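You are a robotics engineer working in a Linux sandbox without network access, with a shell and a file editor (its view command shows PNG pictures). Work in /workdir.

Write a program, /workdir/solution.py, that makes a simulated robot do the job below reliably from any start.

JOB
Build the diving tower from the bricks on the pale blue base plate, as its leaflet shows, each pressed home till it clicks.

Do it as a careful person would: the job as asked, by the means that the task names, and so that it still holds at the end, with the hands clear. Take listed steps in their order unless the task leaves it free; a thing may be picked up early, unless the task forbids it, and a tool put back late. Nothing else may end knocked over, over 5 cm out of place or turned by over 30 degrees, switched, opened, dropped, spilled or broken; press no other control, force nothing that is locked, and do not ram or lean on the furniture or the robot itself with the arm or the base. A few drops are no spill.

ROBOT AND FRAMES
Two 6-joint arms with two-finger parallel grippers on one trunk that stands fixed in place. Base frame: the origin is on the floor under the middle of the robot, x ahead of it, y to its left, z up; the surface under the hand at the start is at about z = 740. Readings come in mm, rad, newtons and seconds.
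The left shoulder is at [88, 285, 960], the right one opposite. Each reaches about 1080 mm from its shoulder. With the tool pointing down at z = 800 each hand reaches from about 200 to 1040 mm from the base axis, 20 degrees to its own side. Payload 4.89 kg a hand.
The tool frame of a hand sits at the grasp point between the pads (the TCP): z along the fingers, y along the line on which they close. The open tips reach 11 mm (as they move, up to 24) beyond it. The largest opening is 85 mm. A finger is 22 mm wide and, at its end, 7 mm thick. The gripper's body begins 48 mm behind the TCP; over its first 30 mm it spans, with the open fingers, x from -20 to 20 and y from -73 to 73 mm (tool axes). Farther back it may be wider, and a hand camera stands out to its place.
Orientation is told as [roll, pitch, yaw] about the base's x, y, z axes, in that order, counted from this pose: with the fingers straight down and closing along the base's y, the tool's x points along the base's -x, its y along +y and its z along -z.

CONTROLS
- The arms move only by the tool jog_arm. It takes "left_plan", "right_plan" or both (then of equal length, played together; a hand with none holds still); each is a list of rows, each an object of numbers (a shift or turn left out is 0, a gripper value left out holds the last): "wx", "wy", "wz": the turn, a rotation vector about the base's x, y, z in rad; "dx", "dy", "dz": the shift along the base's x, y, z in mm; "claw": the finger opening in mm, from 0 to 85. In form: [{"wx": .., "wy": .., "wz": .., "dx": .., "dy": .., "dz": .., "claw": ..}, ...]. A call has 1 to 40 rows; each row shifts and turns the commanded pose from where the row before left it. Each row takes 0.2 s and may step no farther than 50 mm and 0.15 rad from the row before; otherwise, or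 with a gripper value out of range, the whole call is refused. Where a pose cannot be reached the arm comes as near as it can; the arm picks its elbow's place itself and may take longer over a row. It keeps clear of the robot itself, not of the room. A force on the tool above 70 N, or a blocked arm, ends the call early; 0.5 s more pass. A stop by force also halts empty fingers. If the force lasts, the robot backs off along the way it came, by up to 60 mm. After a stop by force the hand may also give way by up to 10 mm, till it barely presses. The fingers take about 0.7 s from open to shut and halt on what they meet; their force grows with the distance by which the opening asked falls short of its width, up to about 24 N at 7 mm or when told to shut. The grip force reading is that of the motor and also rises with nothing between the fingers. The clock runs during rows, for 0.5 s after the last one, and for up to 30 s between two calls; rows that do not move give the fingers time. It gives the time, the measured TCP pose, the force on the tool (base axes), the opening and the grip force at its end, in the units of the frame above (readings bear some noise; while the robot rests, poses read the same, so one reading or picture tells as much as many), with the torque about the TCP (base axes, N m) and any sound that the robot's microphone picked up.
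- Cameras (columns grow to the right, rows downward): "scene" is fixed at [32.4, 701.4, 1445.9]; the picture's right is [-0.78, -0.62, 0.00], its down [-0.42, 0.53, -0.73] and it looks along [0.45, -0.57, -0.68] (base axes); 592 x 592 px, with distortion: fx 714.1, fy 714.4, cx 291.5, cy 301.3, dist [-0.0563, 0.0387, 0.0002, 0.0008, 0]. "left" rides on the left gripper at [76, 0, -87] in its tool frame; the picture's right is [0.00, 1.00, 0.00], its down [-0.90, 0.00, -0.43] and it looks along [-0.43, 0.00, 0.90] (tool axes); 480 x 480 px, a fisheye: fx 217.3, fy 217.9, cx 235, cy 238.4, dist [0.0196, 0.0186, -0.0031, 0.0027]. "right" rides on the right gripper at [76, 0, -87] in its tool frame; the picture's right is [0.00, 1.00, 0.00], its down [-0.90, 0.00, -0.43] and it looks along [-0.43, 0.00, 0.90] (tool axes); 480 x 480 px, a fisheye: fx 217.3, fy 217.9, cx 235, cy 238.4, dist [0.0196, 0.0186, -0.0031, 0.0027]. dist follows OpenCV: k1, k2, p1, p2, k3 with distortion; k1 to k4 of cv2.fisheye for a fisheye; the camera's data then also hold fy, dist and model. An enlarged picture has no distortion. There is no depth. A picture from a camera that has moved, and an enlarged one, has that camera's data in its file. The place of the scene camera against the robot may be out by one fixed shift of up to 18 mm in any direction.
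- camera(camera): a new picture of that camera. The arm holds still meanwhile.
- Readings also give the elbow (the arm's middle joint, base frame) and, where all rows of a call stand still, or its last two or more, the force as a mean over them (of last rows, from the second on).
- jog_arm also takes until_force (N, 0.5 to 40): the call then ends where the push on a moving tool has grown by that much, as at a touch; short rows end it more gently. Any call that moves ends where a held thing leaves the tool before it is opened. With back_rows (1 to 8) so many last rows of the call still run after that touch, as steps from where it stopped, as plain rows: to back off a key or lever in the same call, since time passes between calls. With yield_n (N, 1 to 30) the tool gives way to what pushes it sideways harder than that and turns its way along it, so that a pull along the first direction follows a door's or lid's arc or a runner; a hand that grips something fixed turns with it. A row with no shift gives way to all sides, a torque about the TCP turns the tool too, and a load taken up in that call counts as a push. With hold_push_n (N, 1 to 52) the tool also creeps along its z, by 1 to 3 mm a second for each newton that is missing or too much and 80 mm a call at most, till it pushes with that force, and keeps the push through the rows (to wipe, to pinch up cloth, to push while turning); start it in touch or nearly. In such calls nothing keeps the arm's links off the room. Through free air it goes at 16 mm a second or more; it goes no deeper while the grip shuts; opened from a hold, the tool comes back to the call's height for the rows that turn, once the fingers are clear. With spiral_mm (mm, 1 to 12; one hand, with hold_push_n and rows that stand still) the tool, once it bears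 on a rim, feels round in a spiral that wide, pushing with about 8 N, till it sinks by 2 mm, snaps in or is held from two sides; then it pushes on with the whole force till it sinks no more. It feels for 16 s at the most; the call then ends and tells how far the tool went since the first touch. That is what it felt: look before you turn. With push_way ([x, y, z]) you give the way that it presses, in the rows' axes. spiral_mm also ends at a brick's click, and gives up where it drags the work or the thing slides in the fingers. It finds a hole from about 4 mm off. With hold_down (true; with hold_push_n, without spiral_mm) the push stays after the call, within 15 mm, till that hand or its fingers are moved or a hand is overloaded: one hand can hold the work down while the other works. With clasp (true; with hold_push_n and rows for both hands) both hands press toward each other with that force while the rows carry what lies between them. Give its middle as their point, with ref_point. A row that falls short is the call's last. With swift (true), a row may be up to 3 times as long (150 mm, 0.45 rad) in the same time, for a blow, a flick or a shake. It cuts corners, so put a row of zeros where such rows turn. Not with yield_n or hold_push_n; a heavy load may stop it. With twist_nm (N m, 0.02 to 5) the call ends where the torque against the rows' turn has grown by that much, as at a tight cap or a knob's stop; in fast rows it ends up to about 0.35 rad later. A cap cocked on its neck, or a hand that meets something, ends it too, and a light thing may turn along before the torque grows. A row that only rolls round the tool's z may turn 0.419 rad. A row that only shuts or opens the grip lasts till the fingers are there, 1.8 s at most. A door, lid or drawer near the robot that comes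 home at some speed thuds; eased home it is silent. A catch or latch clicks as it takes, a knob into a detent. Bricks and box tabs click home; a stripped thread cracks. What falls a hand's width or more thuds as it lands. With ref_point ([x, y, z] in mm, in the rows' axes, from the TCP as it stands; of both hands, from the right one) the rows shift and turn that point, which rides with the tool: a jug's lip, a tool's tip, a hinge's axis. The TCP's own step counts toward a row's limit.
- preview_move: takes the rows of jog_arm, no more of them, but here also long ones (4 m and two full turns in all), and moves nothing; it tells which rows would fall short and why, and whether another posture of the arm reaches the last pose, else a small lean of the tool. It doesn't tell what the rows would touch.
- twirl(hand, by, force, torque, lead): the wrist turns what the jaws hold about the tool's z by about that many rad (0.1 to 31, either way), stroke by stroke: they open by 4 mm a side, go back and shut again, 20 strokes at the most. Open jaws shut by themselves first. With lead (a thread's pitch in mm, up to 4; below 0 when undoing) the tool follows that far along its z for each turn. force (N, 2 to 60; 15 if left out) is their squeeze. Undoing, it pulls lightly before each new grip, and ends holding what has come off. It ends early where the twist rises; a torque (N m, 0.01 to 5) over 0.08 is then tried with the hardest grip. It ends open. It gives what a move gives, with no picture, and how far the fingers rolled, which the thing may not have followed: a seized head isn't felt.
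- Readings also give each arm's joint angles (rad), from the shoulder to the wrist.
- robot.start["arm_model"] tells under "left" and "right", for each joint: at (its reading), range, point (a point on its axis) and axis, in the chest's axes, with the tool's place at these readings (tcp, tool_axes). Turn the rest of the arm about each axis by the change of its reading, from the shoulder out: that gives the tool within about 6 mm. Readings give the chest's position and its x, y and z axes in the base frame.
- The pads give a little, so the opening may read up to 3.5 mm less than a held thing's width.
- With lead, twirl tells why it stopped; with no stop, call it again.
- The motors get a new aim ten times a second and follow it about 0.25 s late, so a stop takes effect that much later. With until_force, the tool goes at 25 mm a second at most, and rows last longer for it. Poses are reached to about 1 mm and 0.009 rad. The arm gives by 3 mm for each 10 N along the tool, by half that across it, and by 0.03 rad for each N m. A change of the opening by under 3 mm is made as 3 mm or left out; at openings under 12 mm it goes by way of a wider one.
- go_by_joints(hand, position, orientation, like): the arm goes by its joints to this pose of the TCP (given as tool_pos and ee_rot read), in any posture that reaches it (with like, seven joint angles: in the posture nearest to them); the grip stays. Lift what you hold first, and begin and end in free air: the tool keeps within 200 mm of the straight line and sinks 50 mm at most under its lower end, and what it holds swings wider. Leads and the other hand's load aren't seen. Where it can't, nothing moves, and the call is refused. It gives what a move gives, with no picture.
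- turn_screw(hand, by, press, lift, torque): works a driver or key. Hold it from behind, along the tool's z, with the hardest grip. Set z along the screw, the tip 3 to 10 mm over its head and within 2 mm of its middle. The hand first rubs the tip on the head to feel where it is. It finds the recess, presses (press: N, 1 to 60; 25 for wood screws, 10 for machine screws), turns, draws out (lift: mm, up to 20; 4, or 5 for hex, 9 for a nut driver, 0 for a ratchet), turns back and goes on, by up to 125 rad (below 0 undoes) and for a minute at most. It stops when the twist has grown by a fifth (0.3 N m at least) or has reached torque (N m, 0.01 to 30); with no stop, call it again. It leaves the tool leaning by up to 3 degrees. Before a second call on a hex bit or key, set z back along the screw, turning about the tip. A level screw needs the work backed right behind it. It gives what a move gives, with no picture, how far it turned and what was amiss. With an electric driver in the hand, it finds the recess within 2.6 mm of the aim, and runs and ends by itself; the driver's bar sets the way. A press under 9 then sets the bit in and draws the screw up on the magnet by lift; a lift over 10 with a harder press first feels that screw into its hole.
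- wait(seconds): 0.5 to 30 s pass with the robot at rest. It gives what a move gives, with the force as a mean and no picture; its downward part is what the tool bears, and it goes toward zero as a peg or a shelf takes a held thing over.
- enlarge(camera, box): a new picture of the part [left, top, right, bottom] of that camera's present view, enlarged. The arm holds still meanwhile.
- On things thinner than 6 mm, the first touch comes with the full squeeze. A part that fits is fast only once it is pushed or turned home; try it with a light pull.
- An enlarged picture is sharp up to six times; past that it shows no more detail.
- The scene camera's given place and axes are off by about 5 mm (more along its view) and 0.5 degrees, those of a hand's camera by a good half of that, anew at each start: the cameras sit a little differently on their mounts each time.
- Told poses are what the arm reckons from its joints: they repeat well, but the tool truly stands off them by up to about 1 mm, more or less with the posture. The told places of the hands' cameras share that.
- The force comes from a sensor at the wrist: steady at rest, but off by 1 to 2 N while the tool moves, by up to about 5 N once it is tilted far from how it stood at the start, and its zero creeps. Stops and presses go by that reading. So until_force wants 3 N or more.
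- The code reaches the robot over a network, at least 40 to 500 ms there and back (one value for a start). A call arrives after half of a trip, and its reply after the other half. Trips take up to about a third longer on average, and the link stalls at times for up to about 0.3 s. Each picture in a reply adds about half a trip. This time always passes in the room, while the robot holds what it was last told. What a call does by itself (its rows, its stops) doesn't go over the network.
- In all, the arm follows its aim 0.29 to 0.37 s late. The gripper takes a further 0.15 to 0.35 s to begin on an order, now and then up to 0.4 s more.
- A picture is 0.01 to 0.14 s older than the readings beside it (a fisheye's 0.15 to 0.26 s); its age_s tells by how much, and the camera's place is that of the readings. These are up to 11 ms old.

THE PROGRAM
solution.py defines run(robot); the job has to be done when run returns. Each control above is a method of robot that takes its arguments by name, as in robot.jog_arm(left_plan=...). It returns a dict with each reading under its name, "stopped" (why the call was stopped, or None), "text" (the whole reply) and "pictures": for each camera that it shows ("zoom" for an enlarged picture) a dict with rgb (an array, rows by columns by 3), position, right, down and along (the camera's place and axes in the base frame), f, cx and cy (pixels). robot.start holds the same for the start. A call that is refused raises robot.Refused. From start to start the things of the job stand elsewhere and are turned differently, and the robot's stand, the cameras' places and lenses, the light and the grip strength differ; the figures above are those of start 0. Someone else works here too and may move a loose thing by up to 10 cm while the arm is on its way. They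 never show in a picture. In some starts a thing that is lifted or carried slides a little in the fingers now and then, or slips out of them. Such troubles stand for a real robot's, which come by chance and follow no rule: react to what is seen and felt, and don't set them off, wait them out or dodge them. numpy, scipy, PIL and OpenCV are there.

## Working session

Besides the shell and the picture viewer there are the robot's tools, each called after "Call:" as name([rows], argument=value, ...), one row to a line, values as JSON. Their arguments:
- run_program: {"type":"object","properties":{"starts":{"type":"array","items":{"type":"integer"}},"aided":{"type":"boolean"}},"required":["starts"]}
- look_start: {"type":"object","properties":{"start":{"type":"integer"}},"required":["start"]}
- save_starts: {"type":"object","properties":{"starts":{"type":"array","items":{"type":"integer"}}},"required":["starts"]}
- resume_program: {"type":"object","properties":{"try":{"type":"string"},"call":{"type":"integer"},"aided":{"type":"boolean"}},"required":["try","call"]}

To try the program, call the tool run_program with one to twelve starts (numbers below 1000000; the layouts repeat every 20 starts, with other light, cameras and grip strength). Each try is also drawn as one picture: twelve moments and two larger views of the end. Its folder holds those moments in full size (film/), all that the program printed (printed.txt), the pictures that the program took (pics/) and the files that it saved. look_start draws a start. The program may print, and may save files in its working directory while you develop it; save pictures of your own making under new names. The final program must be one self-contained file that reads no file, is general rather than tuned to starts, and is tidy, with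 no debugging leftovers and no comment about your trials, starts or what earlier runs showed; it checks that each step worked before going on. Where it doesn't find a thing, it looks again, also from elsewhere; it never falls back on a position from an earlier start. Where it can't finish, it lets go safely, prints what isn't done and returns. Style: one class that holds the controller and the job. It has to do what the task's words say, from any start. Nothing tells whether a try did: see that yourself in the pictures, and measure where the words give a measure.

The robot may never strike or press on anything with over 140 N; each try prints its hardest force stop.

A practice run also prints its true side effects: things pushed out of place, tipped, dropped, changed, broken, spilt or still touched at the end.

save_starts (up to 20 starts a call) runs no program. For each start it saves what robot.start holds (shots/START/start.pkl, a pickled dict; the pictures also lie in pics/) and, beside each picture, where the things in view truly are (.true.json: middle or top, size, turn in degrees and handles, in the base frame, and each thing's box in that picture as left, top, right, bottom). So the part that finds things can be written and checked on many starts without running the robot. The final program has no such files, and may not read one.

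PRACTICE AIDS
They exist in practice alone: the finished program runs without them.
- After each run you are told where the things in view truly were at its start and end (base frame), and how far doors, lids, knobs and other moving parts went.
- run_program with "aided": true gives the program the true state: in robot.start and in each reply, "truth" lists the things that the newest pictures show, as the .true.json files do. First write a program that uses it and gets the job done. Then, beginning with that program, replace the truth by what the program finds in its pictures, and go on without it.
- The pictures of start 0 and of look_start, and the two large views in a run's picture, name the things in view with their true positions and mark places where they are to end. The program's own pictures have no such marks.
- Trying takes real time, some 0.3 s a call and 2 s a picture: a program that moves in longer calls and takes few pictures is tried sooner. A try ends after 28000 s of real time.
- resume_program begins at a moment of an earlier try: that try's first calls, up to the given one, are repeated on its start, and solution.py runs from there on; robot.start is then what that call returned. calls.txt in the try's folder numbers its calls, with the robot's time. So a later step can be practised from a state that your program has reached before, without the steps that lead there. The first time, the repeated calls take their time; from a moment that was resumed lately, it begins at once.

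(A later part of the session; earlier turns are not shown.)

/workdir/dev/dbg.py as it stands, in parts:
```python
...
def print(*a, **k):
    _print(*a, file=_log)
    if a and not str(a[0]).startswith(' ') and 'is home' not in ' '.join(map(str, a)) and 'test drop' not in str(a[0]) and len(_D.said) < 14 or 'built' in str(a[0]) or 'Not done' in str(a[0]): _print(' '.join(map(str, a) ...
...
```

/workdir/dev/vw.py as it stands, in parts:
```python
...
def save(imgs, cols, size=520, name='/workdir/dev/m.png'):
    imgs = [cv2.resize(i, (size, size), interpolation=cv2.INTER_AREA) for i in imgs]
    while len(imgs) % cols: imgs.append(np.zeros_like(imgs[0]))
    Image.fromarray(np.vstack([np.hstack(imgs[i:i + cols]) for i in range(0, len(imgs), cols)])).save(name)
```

View /workdir/runs/023_start101/film.png

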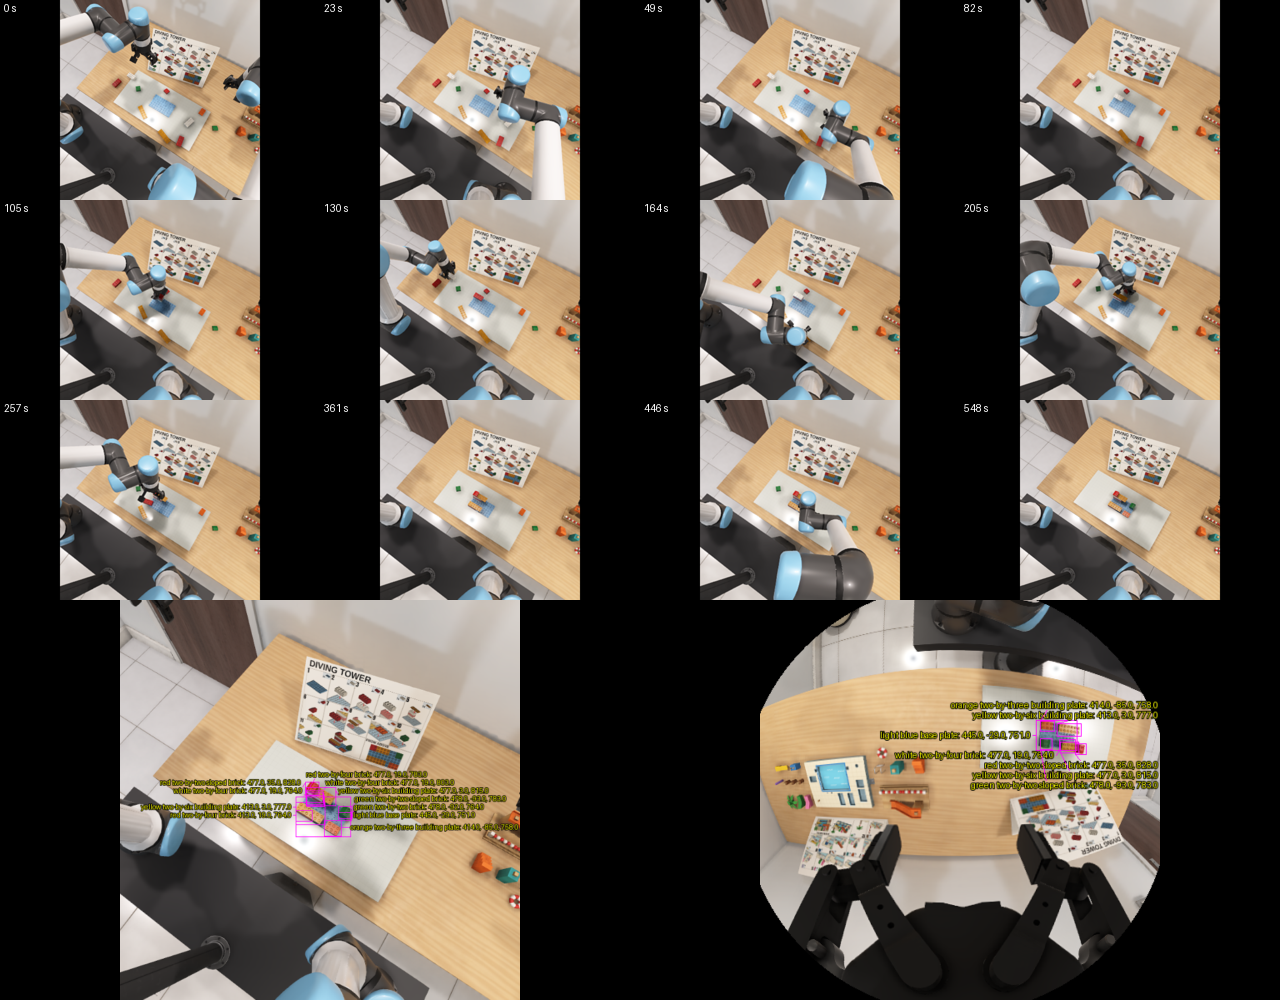

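View /workdir/dev/leaf.png

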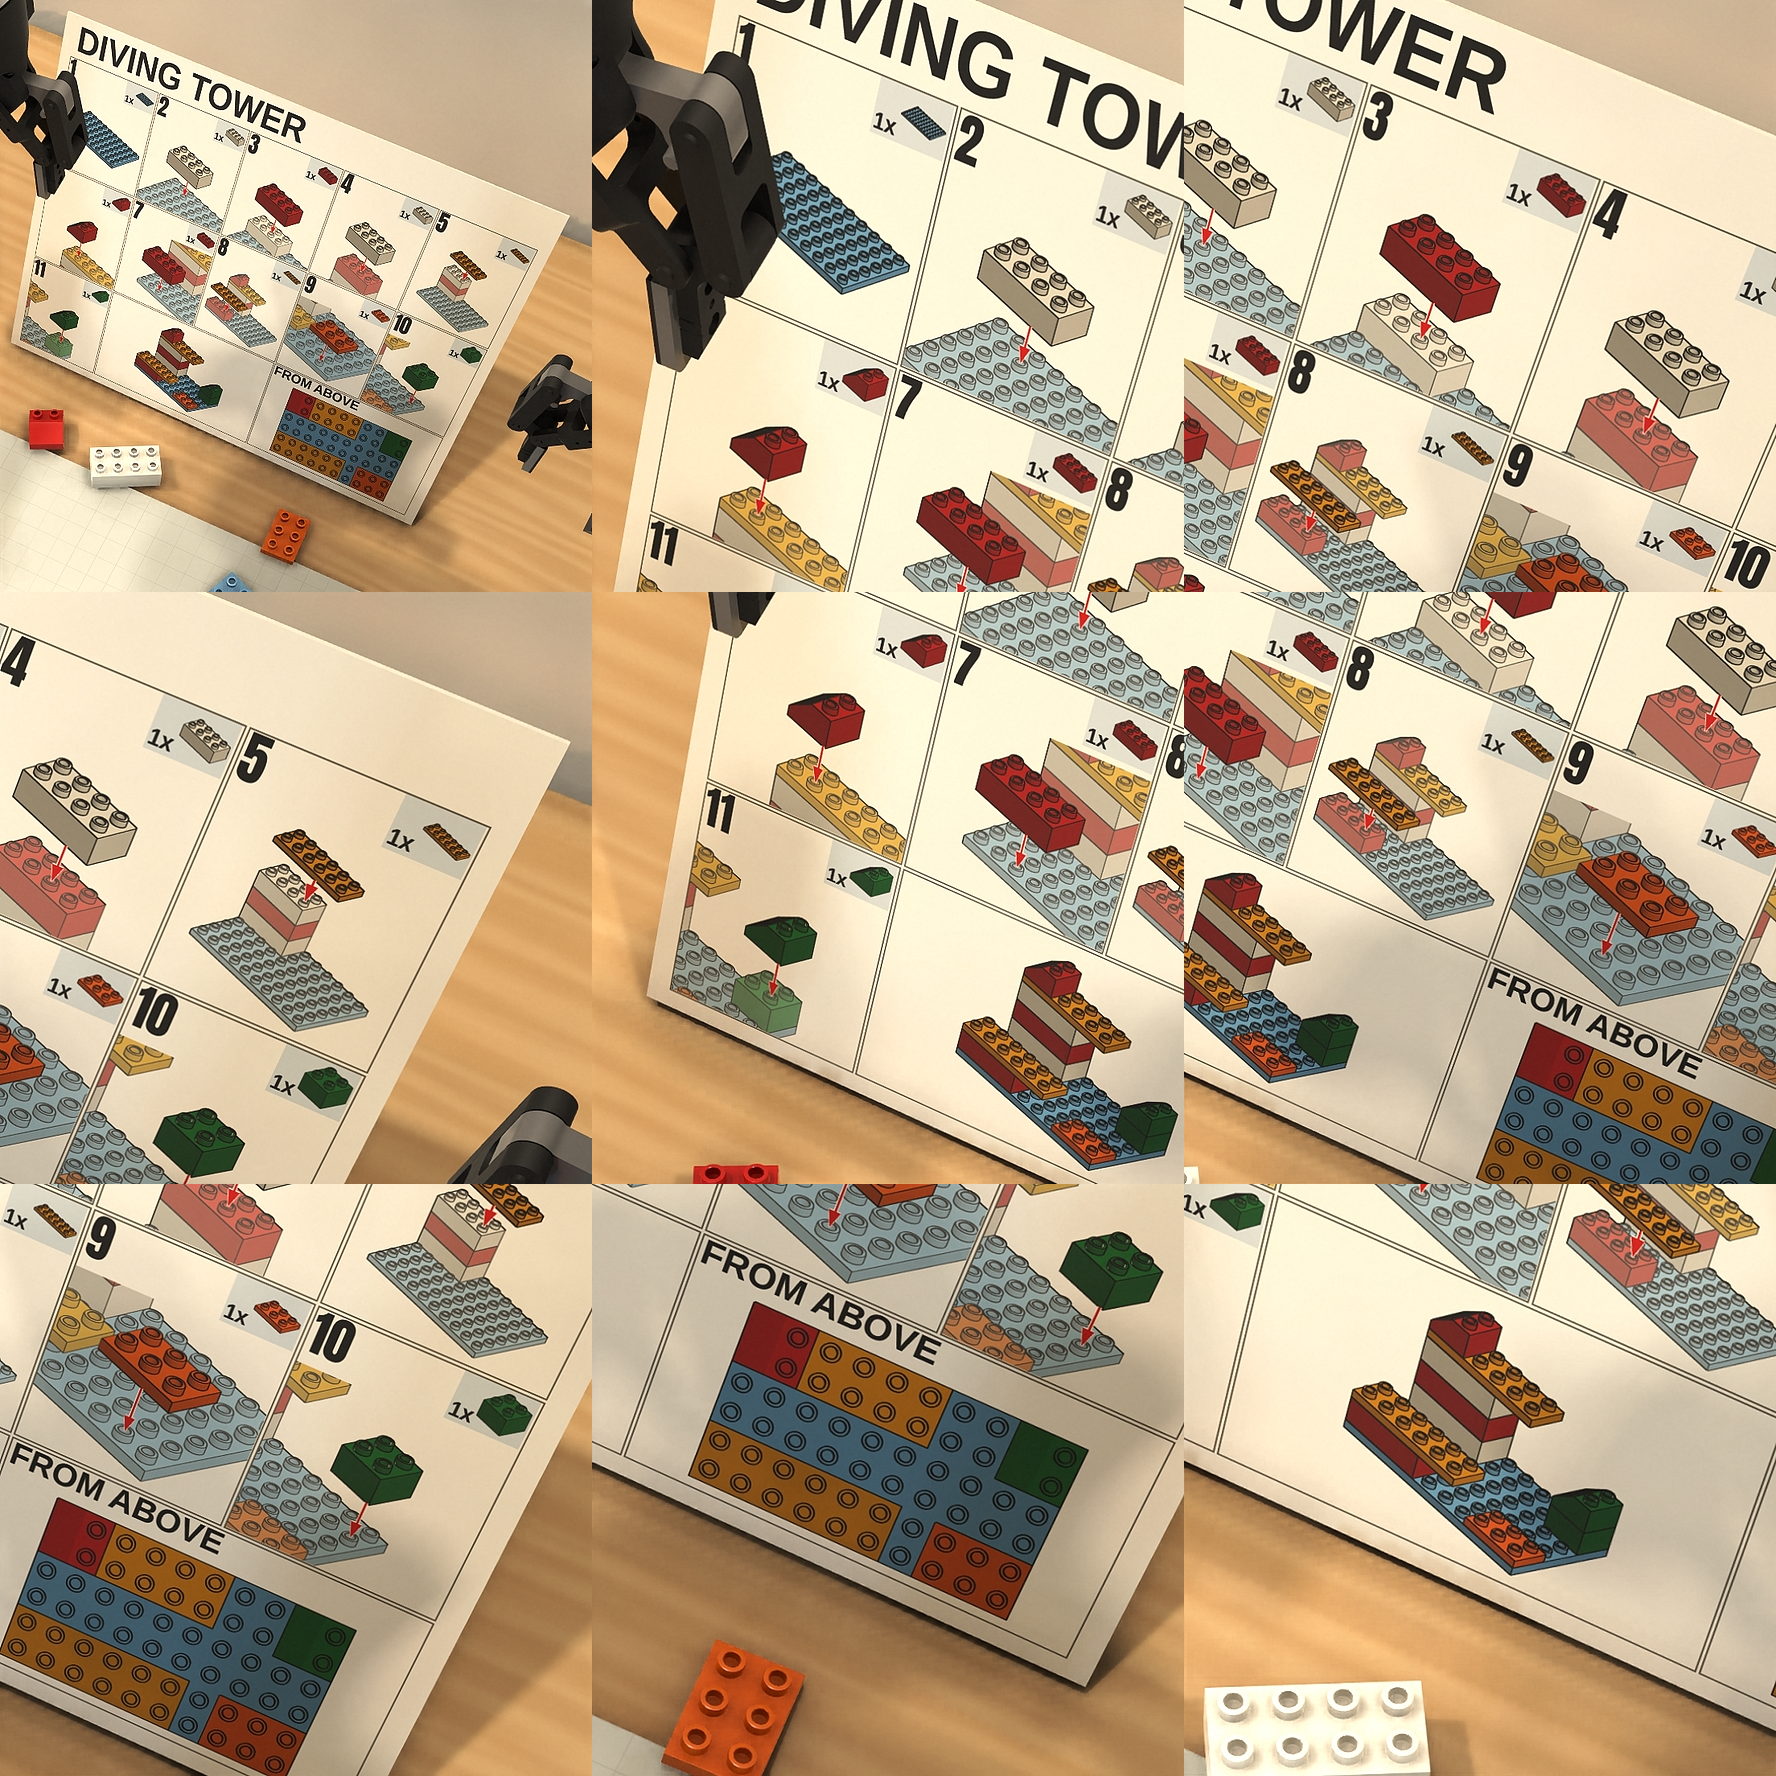

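Call:
run_program(starts=[110,111,112,113,114,115,116,117,118,119], aided=false)

```text
start 110: the program ran to its end; ended at 570 s after 411 calls; force stops 0; side effects: none; picture: runs/024_start110/film.png
truly, at the start (base frame, mm): light blue base plate middle [551.0, -30.0, 751.0], turned -89.0 degrees; white two-by-four brick middle [444.0, 114.0, 758.0], turned 110.0 degrees; red two-by-four brick middle [380.0, 271.0, 755.0], turned -138.0 degrees; white two-by-four brick middle [757.0, 263.0, 752.0], turned -112.0 degrees; yellow two-by-six building plate middle [376.0, 150.0, 749.0], turned 98.0 degrees; red two-by-two sloped brick middle [611.0, 283.0, 755.0], turned 68.0 degrees; red two-by-four brick middle [575.0, -191.0, 758.0], turned -89.0 degrees; yellow two-by-six building plate middle [431.0, -132.0, 751.0], turned 60.0 degrees; orange two-by-three building plate middle [710.0, 125.0, 749.0], turned -128.0 degrees; green two-by-two brick middle [378.0, 48.0, 756.0], turned -120.0 degrees; green two-by-two sloped brick middle [471.0, -294.0, 758.0], turned 160.0 degrees; diving tower leaflet middle [882.0, -39.0, 873.0], turned -92.0 degrees; tower staircase middle [675.0, -550.0, 775.0], turned -90.0 degrees; brick work board middle [540.0, -30.0, 743.0], turned -90.0 degrees; water chute middle [838.0, -617.0, 788.0], turned -90.0 degrees; slide tower middle [675.0, -630.0, 781.0], turned -90.0 degrees
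truly, at the end (base frame, mm): light blue base plate middle [549.0, -30.0, 751.0], turned -89.0 degrees; white two-by-four brick middle [518.0, -79.0, 764.0], turned 91.0 degrees; red two-by-four brick middle [582.0, -77.0, 764.0], turned -89.0 degrees; white two-by-four brick middle [518.0, -79.0, 803.0], turned -89.0 degrees; yellow two-by-six building plate middle [581.0, -61.0, 777.0], turned 91.0 degrees; red two-by-two sloped brick middle [518.0, -95.0, 828.0], turned -89.0 degrees; red two-by-four brick middle [518.0, -79.0, 783.0], turned -89.0 degrees; yellow two-by-six building plate middle [517.0, -63.0, 815.0], turned -89.0 degrees; orange two-by-three building plate middle [579.0, 27.0, 758.0], turned 91.0 degrees; green two-by-two brick middle [515.0, 33.0, 764.0], turned -89.0 degrees; green two-by-two sloped brick middle [515.0, 33.0, 783.0], turned -89.0 degrees
The white 2x4 brick is home.
The red 2x4 brick is home.
The white 2x4 brick is home.
The yellow 2x6 plate is home.
The red slope is home.
The red 2x4 brick is home.
The yellow 2x6 plate is home.
The orange 2x3 plate is home.
The green 2x2 brick is home.
The green slope is home.
The diving tower is built.

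start 111: the program ran to its end; ended at 497 s after 427 calls; force stops 0; side effects: none; picture: runs/024_start111/film.png
truly, at the start (base frame, mm): light blue base plate middle [413.0, -56.0, 751.0], turned 106.0 degrees; white two-by-four brick middle [317.0, 11.0, 758.0], turned -89.0 degrees; red two-by-four brick middle [384.0, 292.0, 752.0], turned -2.0 degrees; white two-by-four brick middle [611.0, -10.0, 755.0], turned -68.0 degrees; yellow two-by-six building plate middle [589.0, 274.0, 745.0], turned 14.0 degrees; red two-by-two sloped brick middle [621.0, 192.0, 752.0], turned -127.0 degrees; red two-by-four brick middle [429.0, -242.0, 758.0], turned -111.0 degrees; yellow two-by-six building plate middle [462.0, -422.0, 749.0], turned -100.0 degrees; orange two-by-three building plate middle [596.0, -96.0, 750.0], turned 101.0 degrees; green two-by-two brick middle [276.0, -116.0, 755.0], turned -157.0 degrees; green two-by-two sloped brick middle [310.0, -308.0, 758.0], turned -28.0 degrees; tower staircase middle [575.0, -600.0, 775.0], turned -90.0 degrees; diving tower leaflet middle [764.0, -36.0, 873.0], turned -92.0 degrees; water chute middle [738.0, -667.0, 788.0], turned -90.0 degrees; wooden parts holder middle [710.0, -675.0, 784.0], turned -90.0 degrees; beaded lane line middle [675.0, -675.0, 763.0], turned -90.0 degrees
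truly, at the end (base frame, mm): light blue base plate middle [410.0, -58.0, 751.0], turned 105.0 degrees; white two-by-four brick middle [428.0, -3.0, 764.0], turned -75.0 degrees; red two-by-four brick middle [366.0, -20.0, 764.0], turned 105.0 degrees; white two-by-four brick middle [428.0, -3.0, 803.0], turned -75.0 degrees; yellow two-by-six building plate middle [370.0, -35.0, 777.0], turned -75.0 degrees; red two-by-two sloped brick middle [424.0, 12.0, 828.0], turned 105.0 degrees; red two-by-four brick middle [428.0, -3.0, 783.0], turned -75.0 degrees; yellow two-by-six building plate middle [432.0, -19.0, 815.0], turned -75.0 degrees; orange two-by-three building plate middle [393.0, -120.0, 758.0], turned -75.0 degrees; green two-by-two brick middle [457.0, -112.0, 764.0], turned -165.0 degrees; green two-by-two sloped brick middle [457.0, -112.0, 783.0], turned 105.0 degrees
The white 2x4 brick is home.
The red 2x4 brick is home.
The white 2x4 brick is home.
The yellow 2x6 plate is home.
The red slope is home.
The red 2x4 brick is home.
The yellow 2x6 plate is home.
The orange 2x3 plate is home.
The green 2x2 brick is home.
The green slope is home.
The diving tower is built.

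start 112: the program ran to its end; ended at 655 s after 431 calls; force stops 0; side effects: none; picture: runs/024_start112/film.png
truly, at the start (base frame, mm): light blue base plate middle [424.0, 178.0, 751.0], turned 180.0 degrees; white two-by-four brick middle [538.0, -287.0, 752.0], turned 86.0 degrees; red two-by-four brick middle [367.0, 332.0, 758.0], turned 118.0 degrees; white two-by-four brick middle [614.0, 28.0, 755.0], turned -131.0 degrees; yellow two-by-six building plate middle [359.0, 427.0, 745.0], turned 33.0 degrees; red two-by-two sloped brick middle [677.0, 360.0, 752.0], turned -78.0 degrees; red two-by-four brick middle [440.0, -60.0, 758.0], turned 43.0 degrees; yellow two-by-six building plate middle [334.0, -7.0, 751.0], turned -36.0 degrees; orange two-by-three building plate middle [579.0, -89.0, 751.0], turned 58.0 degrees; green two-by-two brick middle [301.0, 70.0, 758.0], turned 156.0 degrees; green two-by-two sloped brick middle [399.0, -291.0, 752.0], turned 38.0 degrees; diving tower leaflet middle [769.0, 48.0, 873.0], turned -89.0 degrees; tower staircase middle [575.0, -450.0, 775.0], turned -90.0 degrees; brick work board middle [440.0, 70.0, 743.0], turned -90.0 degrees; water chute middle [738.0, -517.0, 788.0], turned -90.0 degrees; slide tower middle [575.0, -530.0, 781.0], turned -90.0 degrees
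truly, at the end (base frame, mm): light blue base plate middle [419.0, 176.0, 751.0], turned 180.0 degrees; white two-by-four brick middle [467.0, 144.0, 764.0], turned 0.0 degrees; red two-by-four brick middle [467.0, 208.0, 764.0], turned -1.0 degrees; white two-by-four brick middle [467.0, 144.0, 803.0], turned 180.0 degrees; yellow two-by-six building plate middle [451.0, 208.0, 777.0], turned -1.0 degrees; red two-by-two sloped brick middle [483.0, 144.0, 828.0], turned 0.0 degrees; red two-by-four brick middle [467.0, 144.0, 783.0], turned 0.0 degrees; yellow two-by-six building plate middle [451.0, 144.0, 815.0], turned 0.0 degrees; orange two-by-three building plate middle [363.0, 209.0, 758.0], turned -1.0 degrees; green two-by-two brick middle [355.0, 145.0, 764.0], turned 180.0 degrees; green two-by-two sloped brick middle [355.0, 145.0, 783.0], turned 0.0 degrees
The white 2x4 brick is home.
The red 2x4 brick is home.
The white 2x4 brick is home.
The yellow 2x6 plate is home.
The red slope is home.
The red 2x4 brick is home.
The yellow 2x6 plate is home.
The orange 2x3 plate is home.
The green 2x2 brick is home.
Trying anew: the green slope slipped out of the fingers.
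The green slope is home.
The diving tower is built.

start 113: the program ran to its end; ended at 475 s after 428 calls; force stops 0; side effects: none; picture: runs/024_start113/film.png
truly, at the start (base frame, mm): light blue base plate middle [462.0, -23.0, 751.0], turned 158.0 degrees; white two-by-four brick middle [359.0, -305.0, 758.0], turned 155.0 degrees; red two-by-four brick middle [470.0, 219.0, 758.0], turned -150.0 degrees; white two-by-four brick middle [604.0, 124.0, 756.0], turned -60.0 degrees; yellow two-by-six building plate middle [279.0, 105.0, 750.0], turned -162.0 degrees; red two-by-two sloped brick middle [606.0, 208.0, 755.0], turned -153.0 degrees; red two-by-four brick middle [352.0, -186.0, 758.0], turned 161.0 degrees; yellow two-by-six building plate middle [315.0, -29.0, 751.0], turned 119.0 degrees; orange two-by-three building plate middle [609.0, -37.0, 749.0], turned -178.0 degrees; green two-by-two brick middle [311.0, 192.0, 758.0], turned -158.0 degrees; green two-by-two sloped brick middle [266.0, -187.0, 752.0], turned -158.0 degrees; diving tower leaflet middle [769.0, 73.0, 873.0], turned -91.0 degrees; tower staircase middle [575.0, -550.0, 775.0], turned -90.0 degrees; water chute middle [738.0, -617.0, 788.0], turned -90.0 degrees; beaded lane line middle [675.0, -625.0, 763.0], turned -90.0 degrees; wooden parts holder middle [710.0, -625.0, 784.0], turned -90.0 degrees
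truly, at the end (base frame, mm): light blue base plate middle [459.0, -25.0, 751.0], turned 159.0 degrees; white two-by-four brick middle [493.0, -72.0, 764.0], turned 159.0 degrees; red two-by-four brick middle [493.0, -72.0, 783.0], turned 159.0 degrees; white two-by-four brick middle [493.0, -72.0, 802.0], turned -21.0 degrees; yellow two-by-six building plate middle [478.0, -66.0, 815.0], turned 159.0 degrees; red two-by-two sloped brick middle [508.0, -78.0, 828.0], turned -21.0 degrees; red two-by-four brick middle [516.0, -13.0, 764.0], turned 159.0 degrees; yellow two-by-six building plate middle [501.0, -7.0, 777.0], turned 159.0 degrees; orange two-by-three building plate middle [419.0, 25.0, 758.0], turned 159.0 degrees; green two-by-two brick middle [388.0, -32.0, 764.0], turned 159.0 degrees; green two-by-two sloped brick middle [388.0, -32.0, 783.0], turned -21.0 degrees
The white 2x4 brick is home.
The red 2x4 brick is home.
The white 2x4 brick is home.
The yellow 2x6 plate is home.
The red slope is home.
The red 2x4 brick is home.
The yellow 2x6 plate is home.
The orange 2x3 plate is home.
The green 2x2 brick is home.
The green slope is home.
The diving tower is built.

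start 114: the program ran to its end; ended at 671 s after 503 calls; force stops 0; side effects: none; picture: runs/024_start114/film.png
truly, at the start (base frame, mm): light blue base plate middle [401.0, -80.0, 751.0], turned -89.0 degrees; white two-by-four brick middle [230.0, -293.0, 756.0], turned -180.0 degrees; red two-by-four brick middle [328.0, 218.0, 758.0], turned -51.0 degrees; white two-by-four brick middle [512.0, -15.0, 758.0], turned 118.0 degrees; yellow two-by-six building plate middle [446.0, 278.0, 745.0], turned 94.0 degrees; red two-by-two sloped brick middle [565.0, 180.0, 752.0], turned 173.0 degrees; red two-by-four brick middle [266.0, -144.0, 758.0], turned -156.0 degrees; yellow two-by-six building plate middle [282.0, -34.0, 751.0], turned 88.0 degrees; orange two-by-three building plate middle [488.0, -390.0, 750.0], turned -108.0 degrees; green two-by-two brick middle [514.0, 264.0, 752.0], turned 0.0 degrees; green two-by-two sloped brick middle [337.0, -324.0, 758.0], turned 94.0 degrees; diving tower leaflet middle [712.0, -58.0, 873.0], turned -86.0 degrees; water chute middle [688.0, -667.0, 788.0], turned -90.0 degrees; tower staircase middle [525.0, -600.0, 775.0], turned -90.0 degrees; wooden parts holder middle [660.0, -675.0, 784.0], turned -90.0 degrees; beaded lane line middle [625.0, -675.0, 763.0], turned -90.0 degrees
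truly, at the end (base frame, mm): light blue base plate middle [398.0, -79.0, 751.0], turned -88.0 degrees; white two-by-four brick middle [368.0, -128.0, 803.0], turned -88.0 degrees; red two-by-four brick middle [368.0, -128.0, 783.0], turned -88.0 degrees; white two-by-four brick middle [368.0, -128.0, 764.0], turned -88.0 degrees; yellow two-by-six building plate middle [431.0, -110.0, 777.0], turned 92.0 degrees; red two-by-two sloped brick middle [368.0, -144.0, 828.0], turned -88.0 degrees; red two-by-four brick middle [432.0, -126.0, 764.0], turned -88.0 degrees; yellow two-by-six building plate middle [367.0, -112.0, 815.0], turned 92.0 degrees; orange two-by-three building plate middle [429.0, -22.0, 758.0], turned -88.0 degrees; green two-by-two brick middle [364.0, -16.0, 764.0], turned -88.0 degrees; green two-by-two sloped brick middle [365.0, -16.0, 783.0], turned -88.0 degrees
The white 2x4 brick is home.
The red 2x4 brick is home.
The white 2x4 brick is home.
The yellow 2x6 plate is home.
The red slope is home.
The red 2x4 brick is home.
The yellow 2x6 plate is home.
Trying anew: the orange 2x3 plate isn't where it was last seen.
The orange 2x3 plate is home.
The green 2x2 brick is home.
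The green slope is home.
The diving tower is built.

start 115: the program ran to its end; ended at 526 s after 405 calls; force stops 0; side effects: none; picture: runs/024_start115/film.png
truly, at the start (base frame, mm): light blue base plate middle [493.0, -77.0, 751.0], turned -90.0 degrees; white two-by-four brick middle [476.0, -221.0, 758.0], turned -72.0 degrees; red two-by-four brick middle [539.0, 163.0, 758.0], turned -145.0 degrees; white two-by-four brick middle [712.0, 148.0, 752.0], turned 120.0 degrees; yellow two-by-six building plate middle [369.0, 48.0, 751.0], turned -152.0 degrees; red two-by-two sloped brick middle [594.0, -72.0, 758.0], turned -11.0 degrees; red two-by-four brick middle [356.0, -70.0, 758.0], turned -168.0 degrees; yellow two-by-six building plate middle [387.0, -202.0, 751.0], turned 107.0 degrees; orange two-by-three building plate middle [628.0, -301.0, 751.0], turned -11.0 degrees; green two-by-two brick middle [660.0, 277.0, 752.0], turned -93.0 degrees; green two-by-two sloped brick middle [321.0, -237.0, 756.0], turned -91.0 degrees; tower staircase middle [625.0, -600.0, 775.0], turned -90.0 degrees; diving tower leaflet middle [817.0, -185.0, 873.0], turned -86.0 degrees; brick work board middle [483.0, -77.0, 743.0], turned -91.0 degrees; slide tower middle [625.0, -680.0, 781.0], turned -90.0 degrees; beaded lane line middle [725.0, -675.0, 763.0], turned -90.0 degrees
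truly, at the end (base frame, mm): light blue base plate middle [490.0, -76.0, 751.0], turned -89.0 degrees; white two-by-four brick middle [459.0, -124.0, 764.0], turned -89.0 degrees; red two-by-four brick middle [459.0, -124.0, 783.0], turned -89.0 degrees; white two-by-four brick middle [459.0, -124.0, 802.0], turned 91.0 degrees; yellow two-by-six building plate middle [522.0, -108.0, 777.0], turned -89.0 degrees; red two-by-two sloped brick middle [459.0, -140.0, 828.0], turned -89.0 degrees; red two-by-four brick middle [523.0, -124.0, 764.0], turned -89.0 degrees; yellow two-by-six building plate middle [459.0, -108.0, 815.0], turned 91.0 degrees; orange two-by-three building plate middle [522.0, -20.0, 758.0], turned 91.0 degrees; green two-by-two brick middle [458.0, -12.0, 764.0], turned -180.0 degrees; green two-by-two sloped brick middle [458.0, -12.0, 783.0], turned -90.0 degrees
The white 2x4 brick is home.
The red 2x4 brick is home.
The white 2x4 brick is home.
The yellow 2x6 plate is home.
The red slope is home.
The red 2x4 brick is home.
The yellow 2x6 plate is home.
The orange 2x3 plate is home.
The green 2x2 brick is home.
The green slope is home.
The diving tower is built.

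start 116: the program ran to its end; ended at 459 s after 400 calls; force stops 0; side effects: none; picture: runs/024_start116/film.png
truly, at the start (base frame, mm): light blue base plate middle [401.0, -30.0, 751.0], turned -89.0 degrees; white two-by-four brick middle [246.0, -94.0, 758.0], turned -20.0 degrees; red two-by-four brick middle [220.0, 4.0, 755.0], turned -102.0 degrees; white two-by-four brick middle [532.0, 82.0, 758.0], turned 31.0 degrees; yellow two-by-six building plate middle [442.0, 284.0, 750.0], turned -98.0 degrees; red two-by-two sloped brick middle [536.0, -43.0, 758.0], turned -27.0 degrees; red two-by-four brick middle [280.0, -238.0, 758.0], turned -11.0 degrees; yellow two-by-six building plate middle [344.0, -304.0, 751.0], turned -21.0 degrees; orange two-by-three building plate middle [456.0, -159.0, 751.0], turned -20.0 degrees; green two-by-two brick middle [289.0, 309.0, 752.0], turned -112.0 degrees; green two-by-two sloped brick middle [300.0, 7.0, 758.0], turned -13.0 degrees; diving tower leaflet middle [726.0, -124.0, 873.0], turned -90.0 degrees; tower staircase middle [525.0, -550.0, 775.0], turned -90.0 degrees; brick work board middle [390.0, -30.0, 743.0], turned -90.0 degrees; water chute middle [688.0, -617.0, 788.0], turned -90.0 degrees; wooden parts holder middle [660.0, -625.0, 784.0], turned -90.0 degrees
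truly, at the end (base frame, mm): light blue base plate middle [396.0, -29.0, 751.0], turned -90.0 degrees; white two-by-four brick middle [428.0, 19.0, 803.0], turned -90.0 degrees; red two-by-four brick middle [364.0, 19.0, 764.0], turned -90.0 degrees; white two-by-four brick middle [428.0, 19.0, 764.0], turned 90.0 degrees; yellow two-by-six building plate middle [427.0, 3.0, 815.0], turned -90.0 degrees; red two-by-two sloped brick middle [427.0, 35.0, 828.0], turned 90.0 degrees; red two-by-four brick middle [428.0, 19.0, 783.0], turned -90.0 degrees; yellow two-by-six building plate middle [364.0, 3.0, 777.0], turned -90.0 degrees; orange two-by-three building plate middle [363.0, -85.0, 758.0], turned -90.0 degrees; green two-by-two brick middle [427.0, -93.0, 764.0], turned 0.0 degrees; green two-by-two sloped brick middle [427.0, -93.0, 783.0], turned 90.0 degrees
The white 2x4 brick is home.
The red 2x4 brick is home.
The white 2x4 brick is home.
The yellow 2x6 plate is home.
The red slope is home.
The red 2x4 brick is home.
The yellow 2x6 plate is home.
The orange 2x3 plate is home.
The green 2x2 brick is home.
The green slope is home.
The diving tower is built.

start 117: the program ran to its end; ended at 624 s after 465 calls; force stops 1, the hardest at 70 N; side effects: none; picture: runs/024_start117/film.png
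truly, at the start (base frame, mm): light blue base plate middle [673.0, 4.0, 751.0], turned -14.0 degrees; white two-by-four brick middle [521.0, -276.0, 756.0], turned 9.0 degrees; red two-by-four brick middle [595.0, 122.0, 758.0], turned -3.0 degrees; white two-by-four brick middle [866.0, 75.0, 755.0], turned 168.0 degrees; yellow two-by-six building plate middle [541.0, 322.0, 745.0], turned -128.0 degrees; red two-by-two sloped brick middle [805.0, -22.0, 758.0], turned 48.0 degrees; red two-by-four brick middle [633.0, -304.0, 758.0], turned 5.0 degrees; yellow two-by-six building plate middle [515.0, 0.0, 745.0], turned -87.0 degrees; orange two-by-three building plate middle [804.0, -236.0, 751.0], turned 170.0 degrees; green two-by-two brick middle [819.0, 330.0, 752.0], turned 42.0 degrees; green two-by-two sloped brick middle [564.0, -114.0, 758.0], turned -83.0 degrees; tower staircase middle [825.0, -550.0, 775.0], turned -90.0 degrees; brick work board middle [690.0, -30.0, 743.0], turned -90.0 degrees; slide tower middle [825.0, -630.0, 781.0], turned -90.0 degrees
truly, at the end (base frame, mm): light blue base plate middle [666.0, 5.0, 751.0], turned -14.0 degrees; white two-by-four brick middle [627.0, 48.0, 764.0], turned -14.0 degrees; red two-by-four brick middle [612.0, -15.0, 764.0], turned -14.0 degrees; white two-by-four brick middle [627.0, 47.0, 802.0], turned 166.0 degrees; yellow two-by-six building plate middle [642.0, 44.0, 815.0], turned 166.0 degrees; red two-by-two sloped brick middle [611.0, 51.0, 828.0], turned 166.0 degrees; red two-by-four brick middle [627.0, 48.0, 783.0], turned -14.0 degrees; yellow two-by-six building plate middle [627.0, -18.0, 777.0], turned -14.0 degrees; orange two-by-three building plate middle [713.0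, -40.0, 758.0], turned 166.0 degrees; green two-by-two brick middle [736.0, 21.0, 764.0], turned 76.0 degrees; green two-by-two sloped brick middle [736.0, 21.0, 783.0], turned 166.0 degrees
The white 2x4 brick is home.
Trying anew: the red 2x4 brick slipped out of the fingers.
The red 2x4 brick is home.
The white 2x4 brick is home.
The yellow 2x6 plate is home.
The red slope is home.
The red 2x4 brick is home.
The yellow 2x6 plate is home.
The orange 2x3 plate is home.
Trying anew: the green 2x2 brick isn't where it was last seen.
The green 2x2 brick is home.
The green slope is home.
The diving tower is built.

start 118: the program ran to its end; ended at 655 s after 440 calls; force stops 0; side effects: none; picture: runs/024_start118/film.png
truly, at the start (base frame, mm): light blue base plate middle [398.0, 138.0, 751.0], turned -80.0 degrees; white two-by-four brick middle [243.0, 151.0, 758.0], turned -72.0 degrees; red two-by-four brick middle [248.0, 276.0, 758.0], turned 76.0 degrees; white two-by-four brick middle [534.0, 244.0, 758.0], turned -86.0 degrees; yellow two-by-six building plate middle [383.0, 318.0, 751.0], turned 40.0 degrees; red two-by-two sloped brick middle [499.0, 33.0, 758.0], turned -153.0 degrees; red two-by-four brick middle [395.0, -36.0, 758.0], turned 151.0 degrees; yellow two-by-six building plate middle [227.0, -22.0, 750.0], turned 52.0 degrees; orange two-by-three building plate middle [529.0, -79.0, 751.0], turned 43.0 degrees; green two-by-two brick middle [282.0, 493.0, 752.0], turned -137.0 degrees; green two-by-two sloped brick middle [274.0, 81.0, 758.0], turned -45.0 degrees; diving tower leaflet middle [723.0, 171.0, 873.0], turned -104.0 degrees; brick work board middle [390.0, 120.0, 743.0], turned -90.0 degrees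; tower staircase middle [525.0, -400.0, 775.0], turned -90.0 degrees
truly, at the end (base frame, mm): light blue base plate middle [394.0, 140.0, 751.0], turned -81.0 degrees; white two-by-four brick middle [418.0, 192.0, 803.0], turned -81.0 degrees; red two-by-four brick middle [355.0, 182.0, 764.0], turned -81.0 degrees; white two-by-four brick middle [418.0, 192.0, 764.0], turned -81.0 degrees; yellow two-by-six building plate middle [358.0, 166.0, 777.0], turned 99.0 degrees; red two-by-two sloped brick middle [415.0, 208.0, 828.0], turned 99.0 degrees; red two-by-four brick middle [418.0, 192.0, 783.0], turned 99.0 degrees; yellow two-by-six building plate middle [421.0, 176.0, 815.0], turned 99.0 degrees; orange two-by-three building plate middle [372.0, 79.0, 758.0], turned 99.0 degrees; green two-by-two brick middle [436.0, 82.0, 764.0], turned 99.0 degrees; green two-by-two sloped brick middle [436.0, 82.0, 783.0], turned 99.0 degrees
The white 2x4 brick is home.
The red 2x4 brick is home.
The white 2x4 brick is home.
The yellow 2x6 plate is home.
The red slope is home.
The red 2x4 brick is home.
The yellow 2x6 plate is home.
The orange 2x3 plate is home.
The green 2x2 brick is home.
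The green slope is home.
The diving tower is built.

start 119: the program ran to its end; ended at 686 s after 571 calls; force stops 0; side effects: none; picture: runs/024_start119/film.png
truly, at the start (base frame, mm): light blue base plate middle [401.0, -30.0, 751.0], turned -89.0 degrees; white two-by-four brick middle [214.0, -124.0, 755.0], turned -60.0 degrees; red two-by-four brick middle [220.0, 51.0, 756.0], turned 24.0 degrees; white two-by-four brick middle [534.0, 84.0, 758.0], turned 38.0 degrees; yellow two-by-six building plate middle [378.0, 334.0, 745.0], turned 148.0 degrees; red two-by-two sloped brick middle [571.0, -22.0, 752.0], turned -107.0 degrees; red two-by-four brick middle [292.0, -76.0, 758.0], turned -53.0 degrees; yellow two-by-six building plate middle [278.0, -230.0, 751.0], turned 46.0 degrees; orange two-by-three building plate middle [491.0, -303.0, 751.0], turned -89.0 degrees; green two-by-two brick middle [233.0, 271.0, 756.0], turned -168.0 degrees; green two-by-two sloped brick middle [435.0, -186.0, 758.0], turned 160.0 degrees; tower staircase middle [525.0, -550.0, 775.0], turned -90.0 degrees; diving tower leaflet middle [703.0, -65.0, 873.0], turned -90.0 degrees; water chute middle [688.0, -617.0, 788.0], turned -90.0 degrees; beaded lane line middle [625.0, -625.0, 763.0], turned -90.0 degrees; wooden parts holder middle [660.0, -625.0, 784.0], turned -90.0 degrees
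truly, at the end (base frame, mm): light blue base plate middle [398.0, -32.0, 751.0], turned -89.0 degrees; white two-by-four brick middle [367.0, -81.0, 802.0], turned -89.0 degrees; red two-by-four brick middle [431.0, -80.0, 764.0], turned 91.0 degrees; white two-by-four brick middle [367.0, -81.0, 764.0], turned 91.0 degrees; yellow two-by-six building plate middle [430.0, -64.0, 777.0], turned -89.0 degrees; red two-by-two sloped brick middle [367.0, -97.0, 828.0], turned -89.0 degrees; red two-by-four brick middle [367.0, -81.0, 783.0], turned -89.0 degrees; yellow two-by-six building plate middle [367.0, -65.0, 815.0], turned -89.0 degrees; orange two-by-three building plate middle [429.0, 24.0, 758.0], turned -89.0 degrees; green two-by-two brick middle [365.0, 31.0, 764.0], turned 91.0 degrees; green two-by-two sloped brick middle [365.0, 31.0, 783.0], turned -89.0 degrees
The white 2x4 brick is home.
The red 2x4 brick is home.
The white 2x4 brick is home.
The yellow 2x6 plate is home.
The red slope is home.
The red 2x4 brick is home.
The yellow 2x6 plate is home.
The orange 2x3 plate is home.
The green 2x2 brick is home.
The green slope is home.
The diving tower is built.
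```

```bash
cd /workdir && cmp solution.py dev/final_a.py && echo same && python -c "import ast;ast.parse(open('solution.py').read());print('parses')" && grep -nE "open\(|truth|pickle|imwrite|\.save\(" solution.py | head; ls; ls -d */ | head -50; find . -maxdepth 3 -path '*024*' | head -40
```

```text
same
parses
dev
pics
runs
shots
solution.py
start0
dev/
pics/
runs/
shots/
start0/
./runs/024_start112
./runs/024_start112/film
./runs/024_start112/calls.txt
./runs/024_start112/solution.py
./runs/024_start112/printed.txt
./runs/024_start112/pics
./runs/024_start112/film.png
./runs/024_start119
./runs/024_start119/film
./runs/024_start119/calls.txt
./runs/024_start119/solution.py
./runs/024_start119/printed.txt
./runs/024_start119/pics
./runs/024_start119/film.png
./runs/024_start110
./runs/024_start110/film
./runs/024_start110/calls.txt
./runs/024_start110/solution.py
./runs/024_start110/printed.txt
./runs/024_start110/pics
./runs/024_start110/film.png
./runs/024_start111
./runs/024_start111/film
./runs/024_start111/calls.txt
./runs/024_start111/solution.py
./runs/024_start111/printed.txt
./runs/024_start111/pics
./runs/024_start111/film.png
./runs/024_start114
./runs/024_start114/film
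./runs/024_start114/calls.txt
./runs/024_start114/solution.py
./runs/024_start114/printed.txt
./runs/024_start114/pics
./runs/024_start114/film.png
./runs/024_start116
./runs/024_start116/film
./runs/024_start116/calls.txt
./runs/024_start116/solution.py
./runs/024_start116/printed.txt
```

```bash
cd /workdir && for s in 110 111 112 113 114 115 116 117 118 119; do echo "== $s"; cmp runs/024_start$s/solution.py solution.py; cat runs/024_start$s/printed.txt | cut -c1-200; done; ls runs/024_start117/film; grep -n -i "stop" runs/024_start117/calls.txt | head -30; grep -n -i "stop" runs/023_start109/calls.txt | head -30
```

```text
== 110
The white 2x4 brick is home.
The red 2x4 brick is home.
The white 2x4 brick is home.
The yellow 2x6 plate is home.
The red slope is home.
The red 2x4 brick is home.
The yellow 2x6 plate is home.
The orange 2x3 plate is home.
The green 2x2 brick is home.
The green slope is home.
The diving tower is built.
== 111
The white 2x4 brick is home.
The red 2x4 brick is home.
The white 2x4 brick is home.
The yellow 2x6 plate is home.
The red slope is home.
The red 2x4 brick is home.
The yellow 2x6 plate is home.
The orange 2x3 plate is home.
The green 2x2 brick is home.
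The green slope is home.
The diving tower is built.
== 112
The white 2x4 brick is home.
The red 2x4 brick is home.
The white 2x4 brick is home.
The yellow 2x6 plate is home.
The red slope is home.
The red 2x4 brick is home.
The yellow 2x6 plate is home.
The orange 2x3 plate is home.
The green 2x2 brick is home.
Trying anew: the green slope slipped out of the fingers.
The green slope is home.
The diving tower is built.
== 113
The white 2x4 brick is home.
The red 2x4 brick is home.
The white 2x4 brick is home.
The yellow 2x6 plate is home.
The red slope is home.
The red 2x4 brick is home.
The yellow 2x6 plate is home.
The orange 2x3 plate is home.
The green 2x2 brick is home.
The green slope is home.
The diving tower is built.
== 114
The white 2x4 brick is home.
The red 2x4 brick is home.
The white 2x4 brick is home.
The yellow 2x6 plate is home.
The red slope is home.
The red 2x4 brick is home.
The yellow 2x6 plate is home.
Trying anew: the orange 2x3 plate isn't where it was last seen.
The orange 2x3 plate is home.
The green 2x2 brick is home.
The green slope is home.
The diving tower is built.
== 115
The white 2x4 brick is home.
The red 2x4 brick is home.
The white 2x4 brick is home.
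The yellow 2x6 plate is home.
The red slope is home.
The red 2x4 brick is home.
The yellow 2x6 plate is home.
The orange 2x3 plate is home.
The green 2x2 brick is home.
The green slope is home.
The diving tower is built.
== 116
The white 2x4 brick is home.
The red 2x4 brick is home.
The white 2x4 brick is home.
The yellow 2x6 plate is home.
The red slope is home.
The red 2x4 brick is home.
The yellow 2x6 plate is home.
The orange 2x3 plate is home.
The green 2x2 brick is home.
The green slope is home.
The diving tower is built.
== 117
The white 2x4 brick is home.
Trying anew: the red 2x4 brick slipped out of the fingers.
The red 2x4 brick is home.
The white 2x4 brick is home.
The yellow 2x6 plate is home.
The red slope is home.
The red 2x4 brick is home.
The yellow 2x6 plate is home.
The orange 2x3 plate is home.
Trying anew: the green 2x2 brick isn't where it was last seen.
The green 2x2 brick is home.
The green slope is home.
The diving tower is built.
== 118
The white 2x4 brick is home.
The red 2x4 brick is home.
The white 2x4 brick is home.
The yellow 2x6 plate is home.
The red slope is home.
The red 2x4 brick is home.
The yellow 2x6 plate is home.
The orange 2x3 plate is home.
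The green 2x2 brick is home.
The green slope is home.
The diving tower is built.
== 119
The white 2x4 brick is home.
The red 2x4 brick is home.
The white 2x4 brick is home.
The yellow 2x6 plate is home.
The red slope is home.
The red 2x4 brick is home.
The yellow 2x6 plate is home.
The orange 2x3 plate is home.
The green 2x2 brick is home.
The green slope is home.
The diving tower is built.
00_0s.png
01_22s.png
02_57s.png
03_82s.png
04_118s.png
05_146s.png
06_208s.png
07_257s.png
08_356s.png
09_444s.png
10_579s.png
11_624s.png
```

View /workdir/runs/024_start117/film.png

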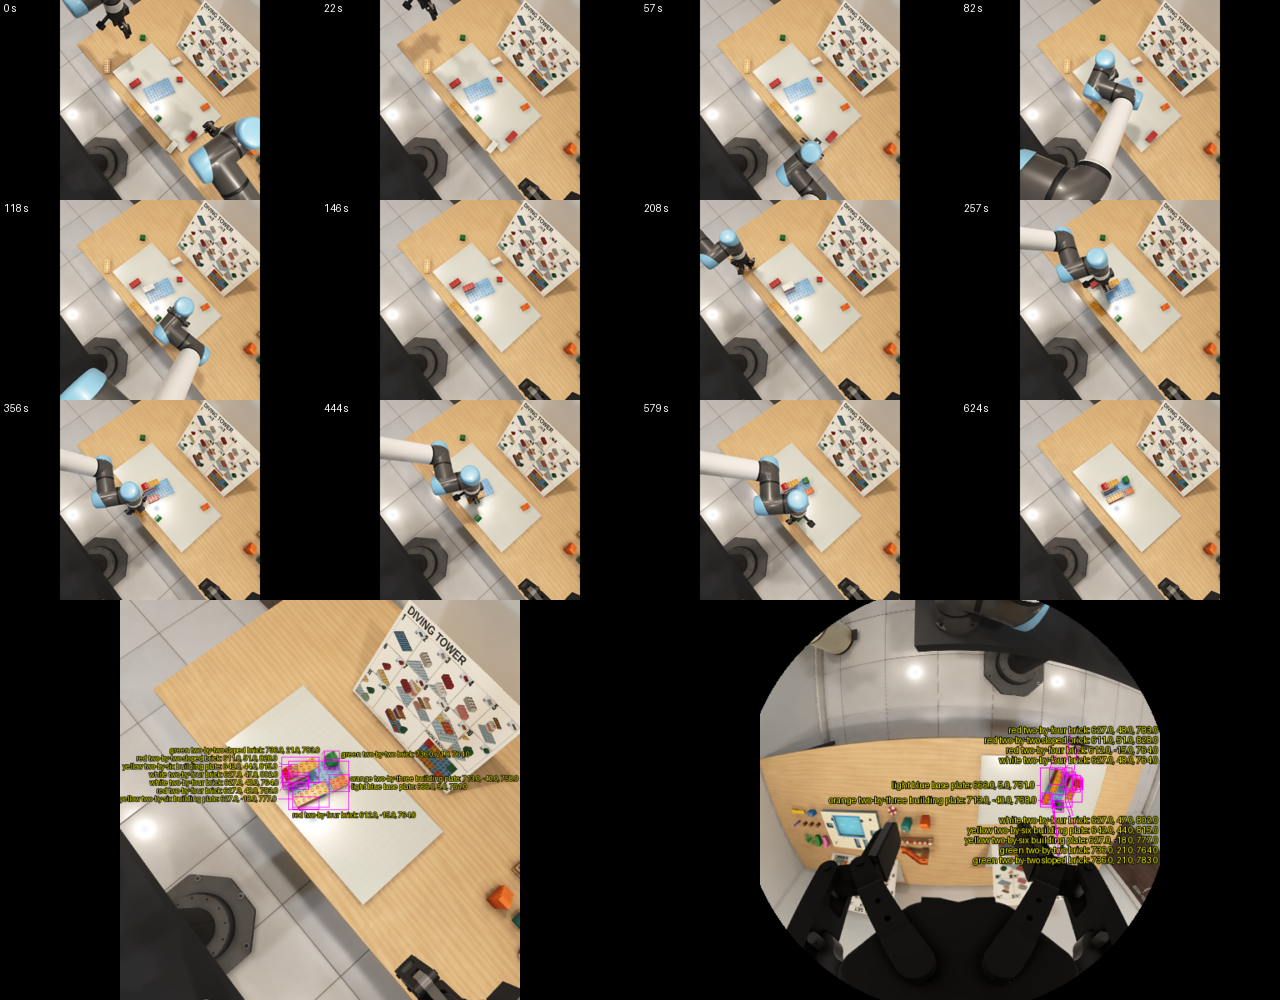

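```bash
cd /workdir && python - <<'E'
from PIL import Image
import glob
W=Image.new('RGB',(5*400,2*400))
for i,s in enumerate(range(110,120)):
    f=sorted(glob.glob(f'runs/024_start{s}/film/11_*'))[0]
    im=Image.open(f).convert('RGB')
    w,h=im.size
    im=im.crop((int(w*.15),int(h*.2),int(w*.8),int(h*.85))).resize((400,400),Image.LANCZOS)
    W.paste(im,((i%5)*400,(i//5)*400))
W.save('dev/ends_024.png')
E
head -5 runs/024_start117/calls.txt | cut -c1-300; echo; awk '{$1="";$2="";print}' runs/024_start117/calls.txt | tr -d '0-9.' | sort | uniq -c | sort -rn | head -20
```

```text
1 2.8 s jog_arm
2 5.4 s jog_arm
3 5.6 s enlarge
4 6.3 s enlarge
5 7.0 s enlarge

    261   s jog_arm
    163   s enlarge
     40   s preview_move
      1   s wait
```

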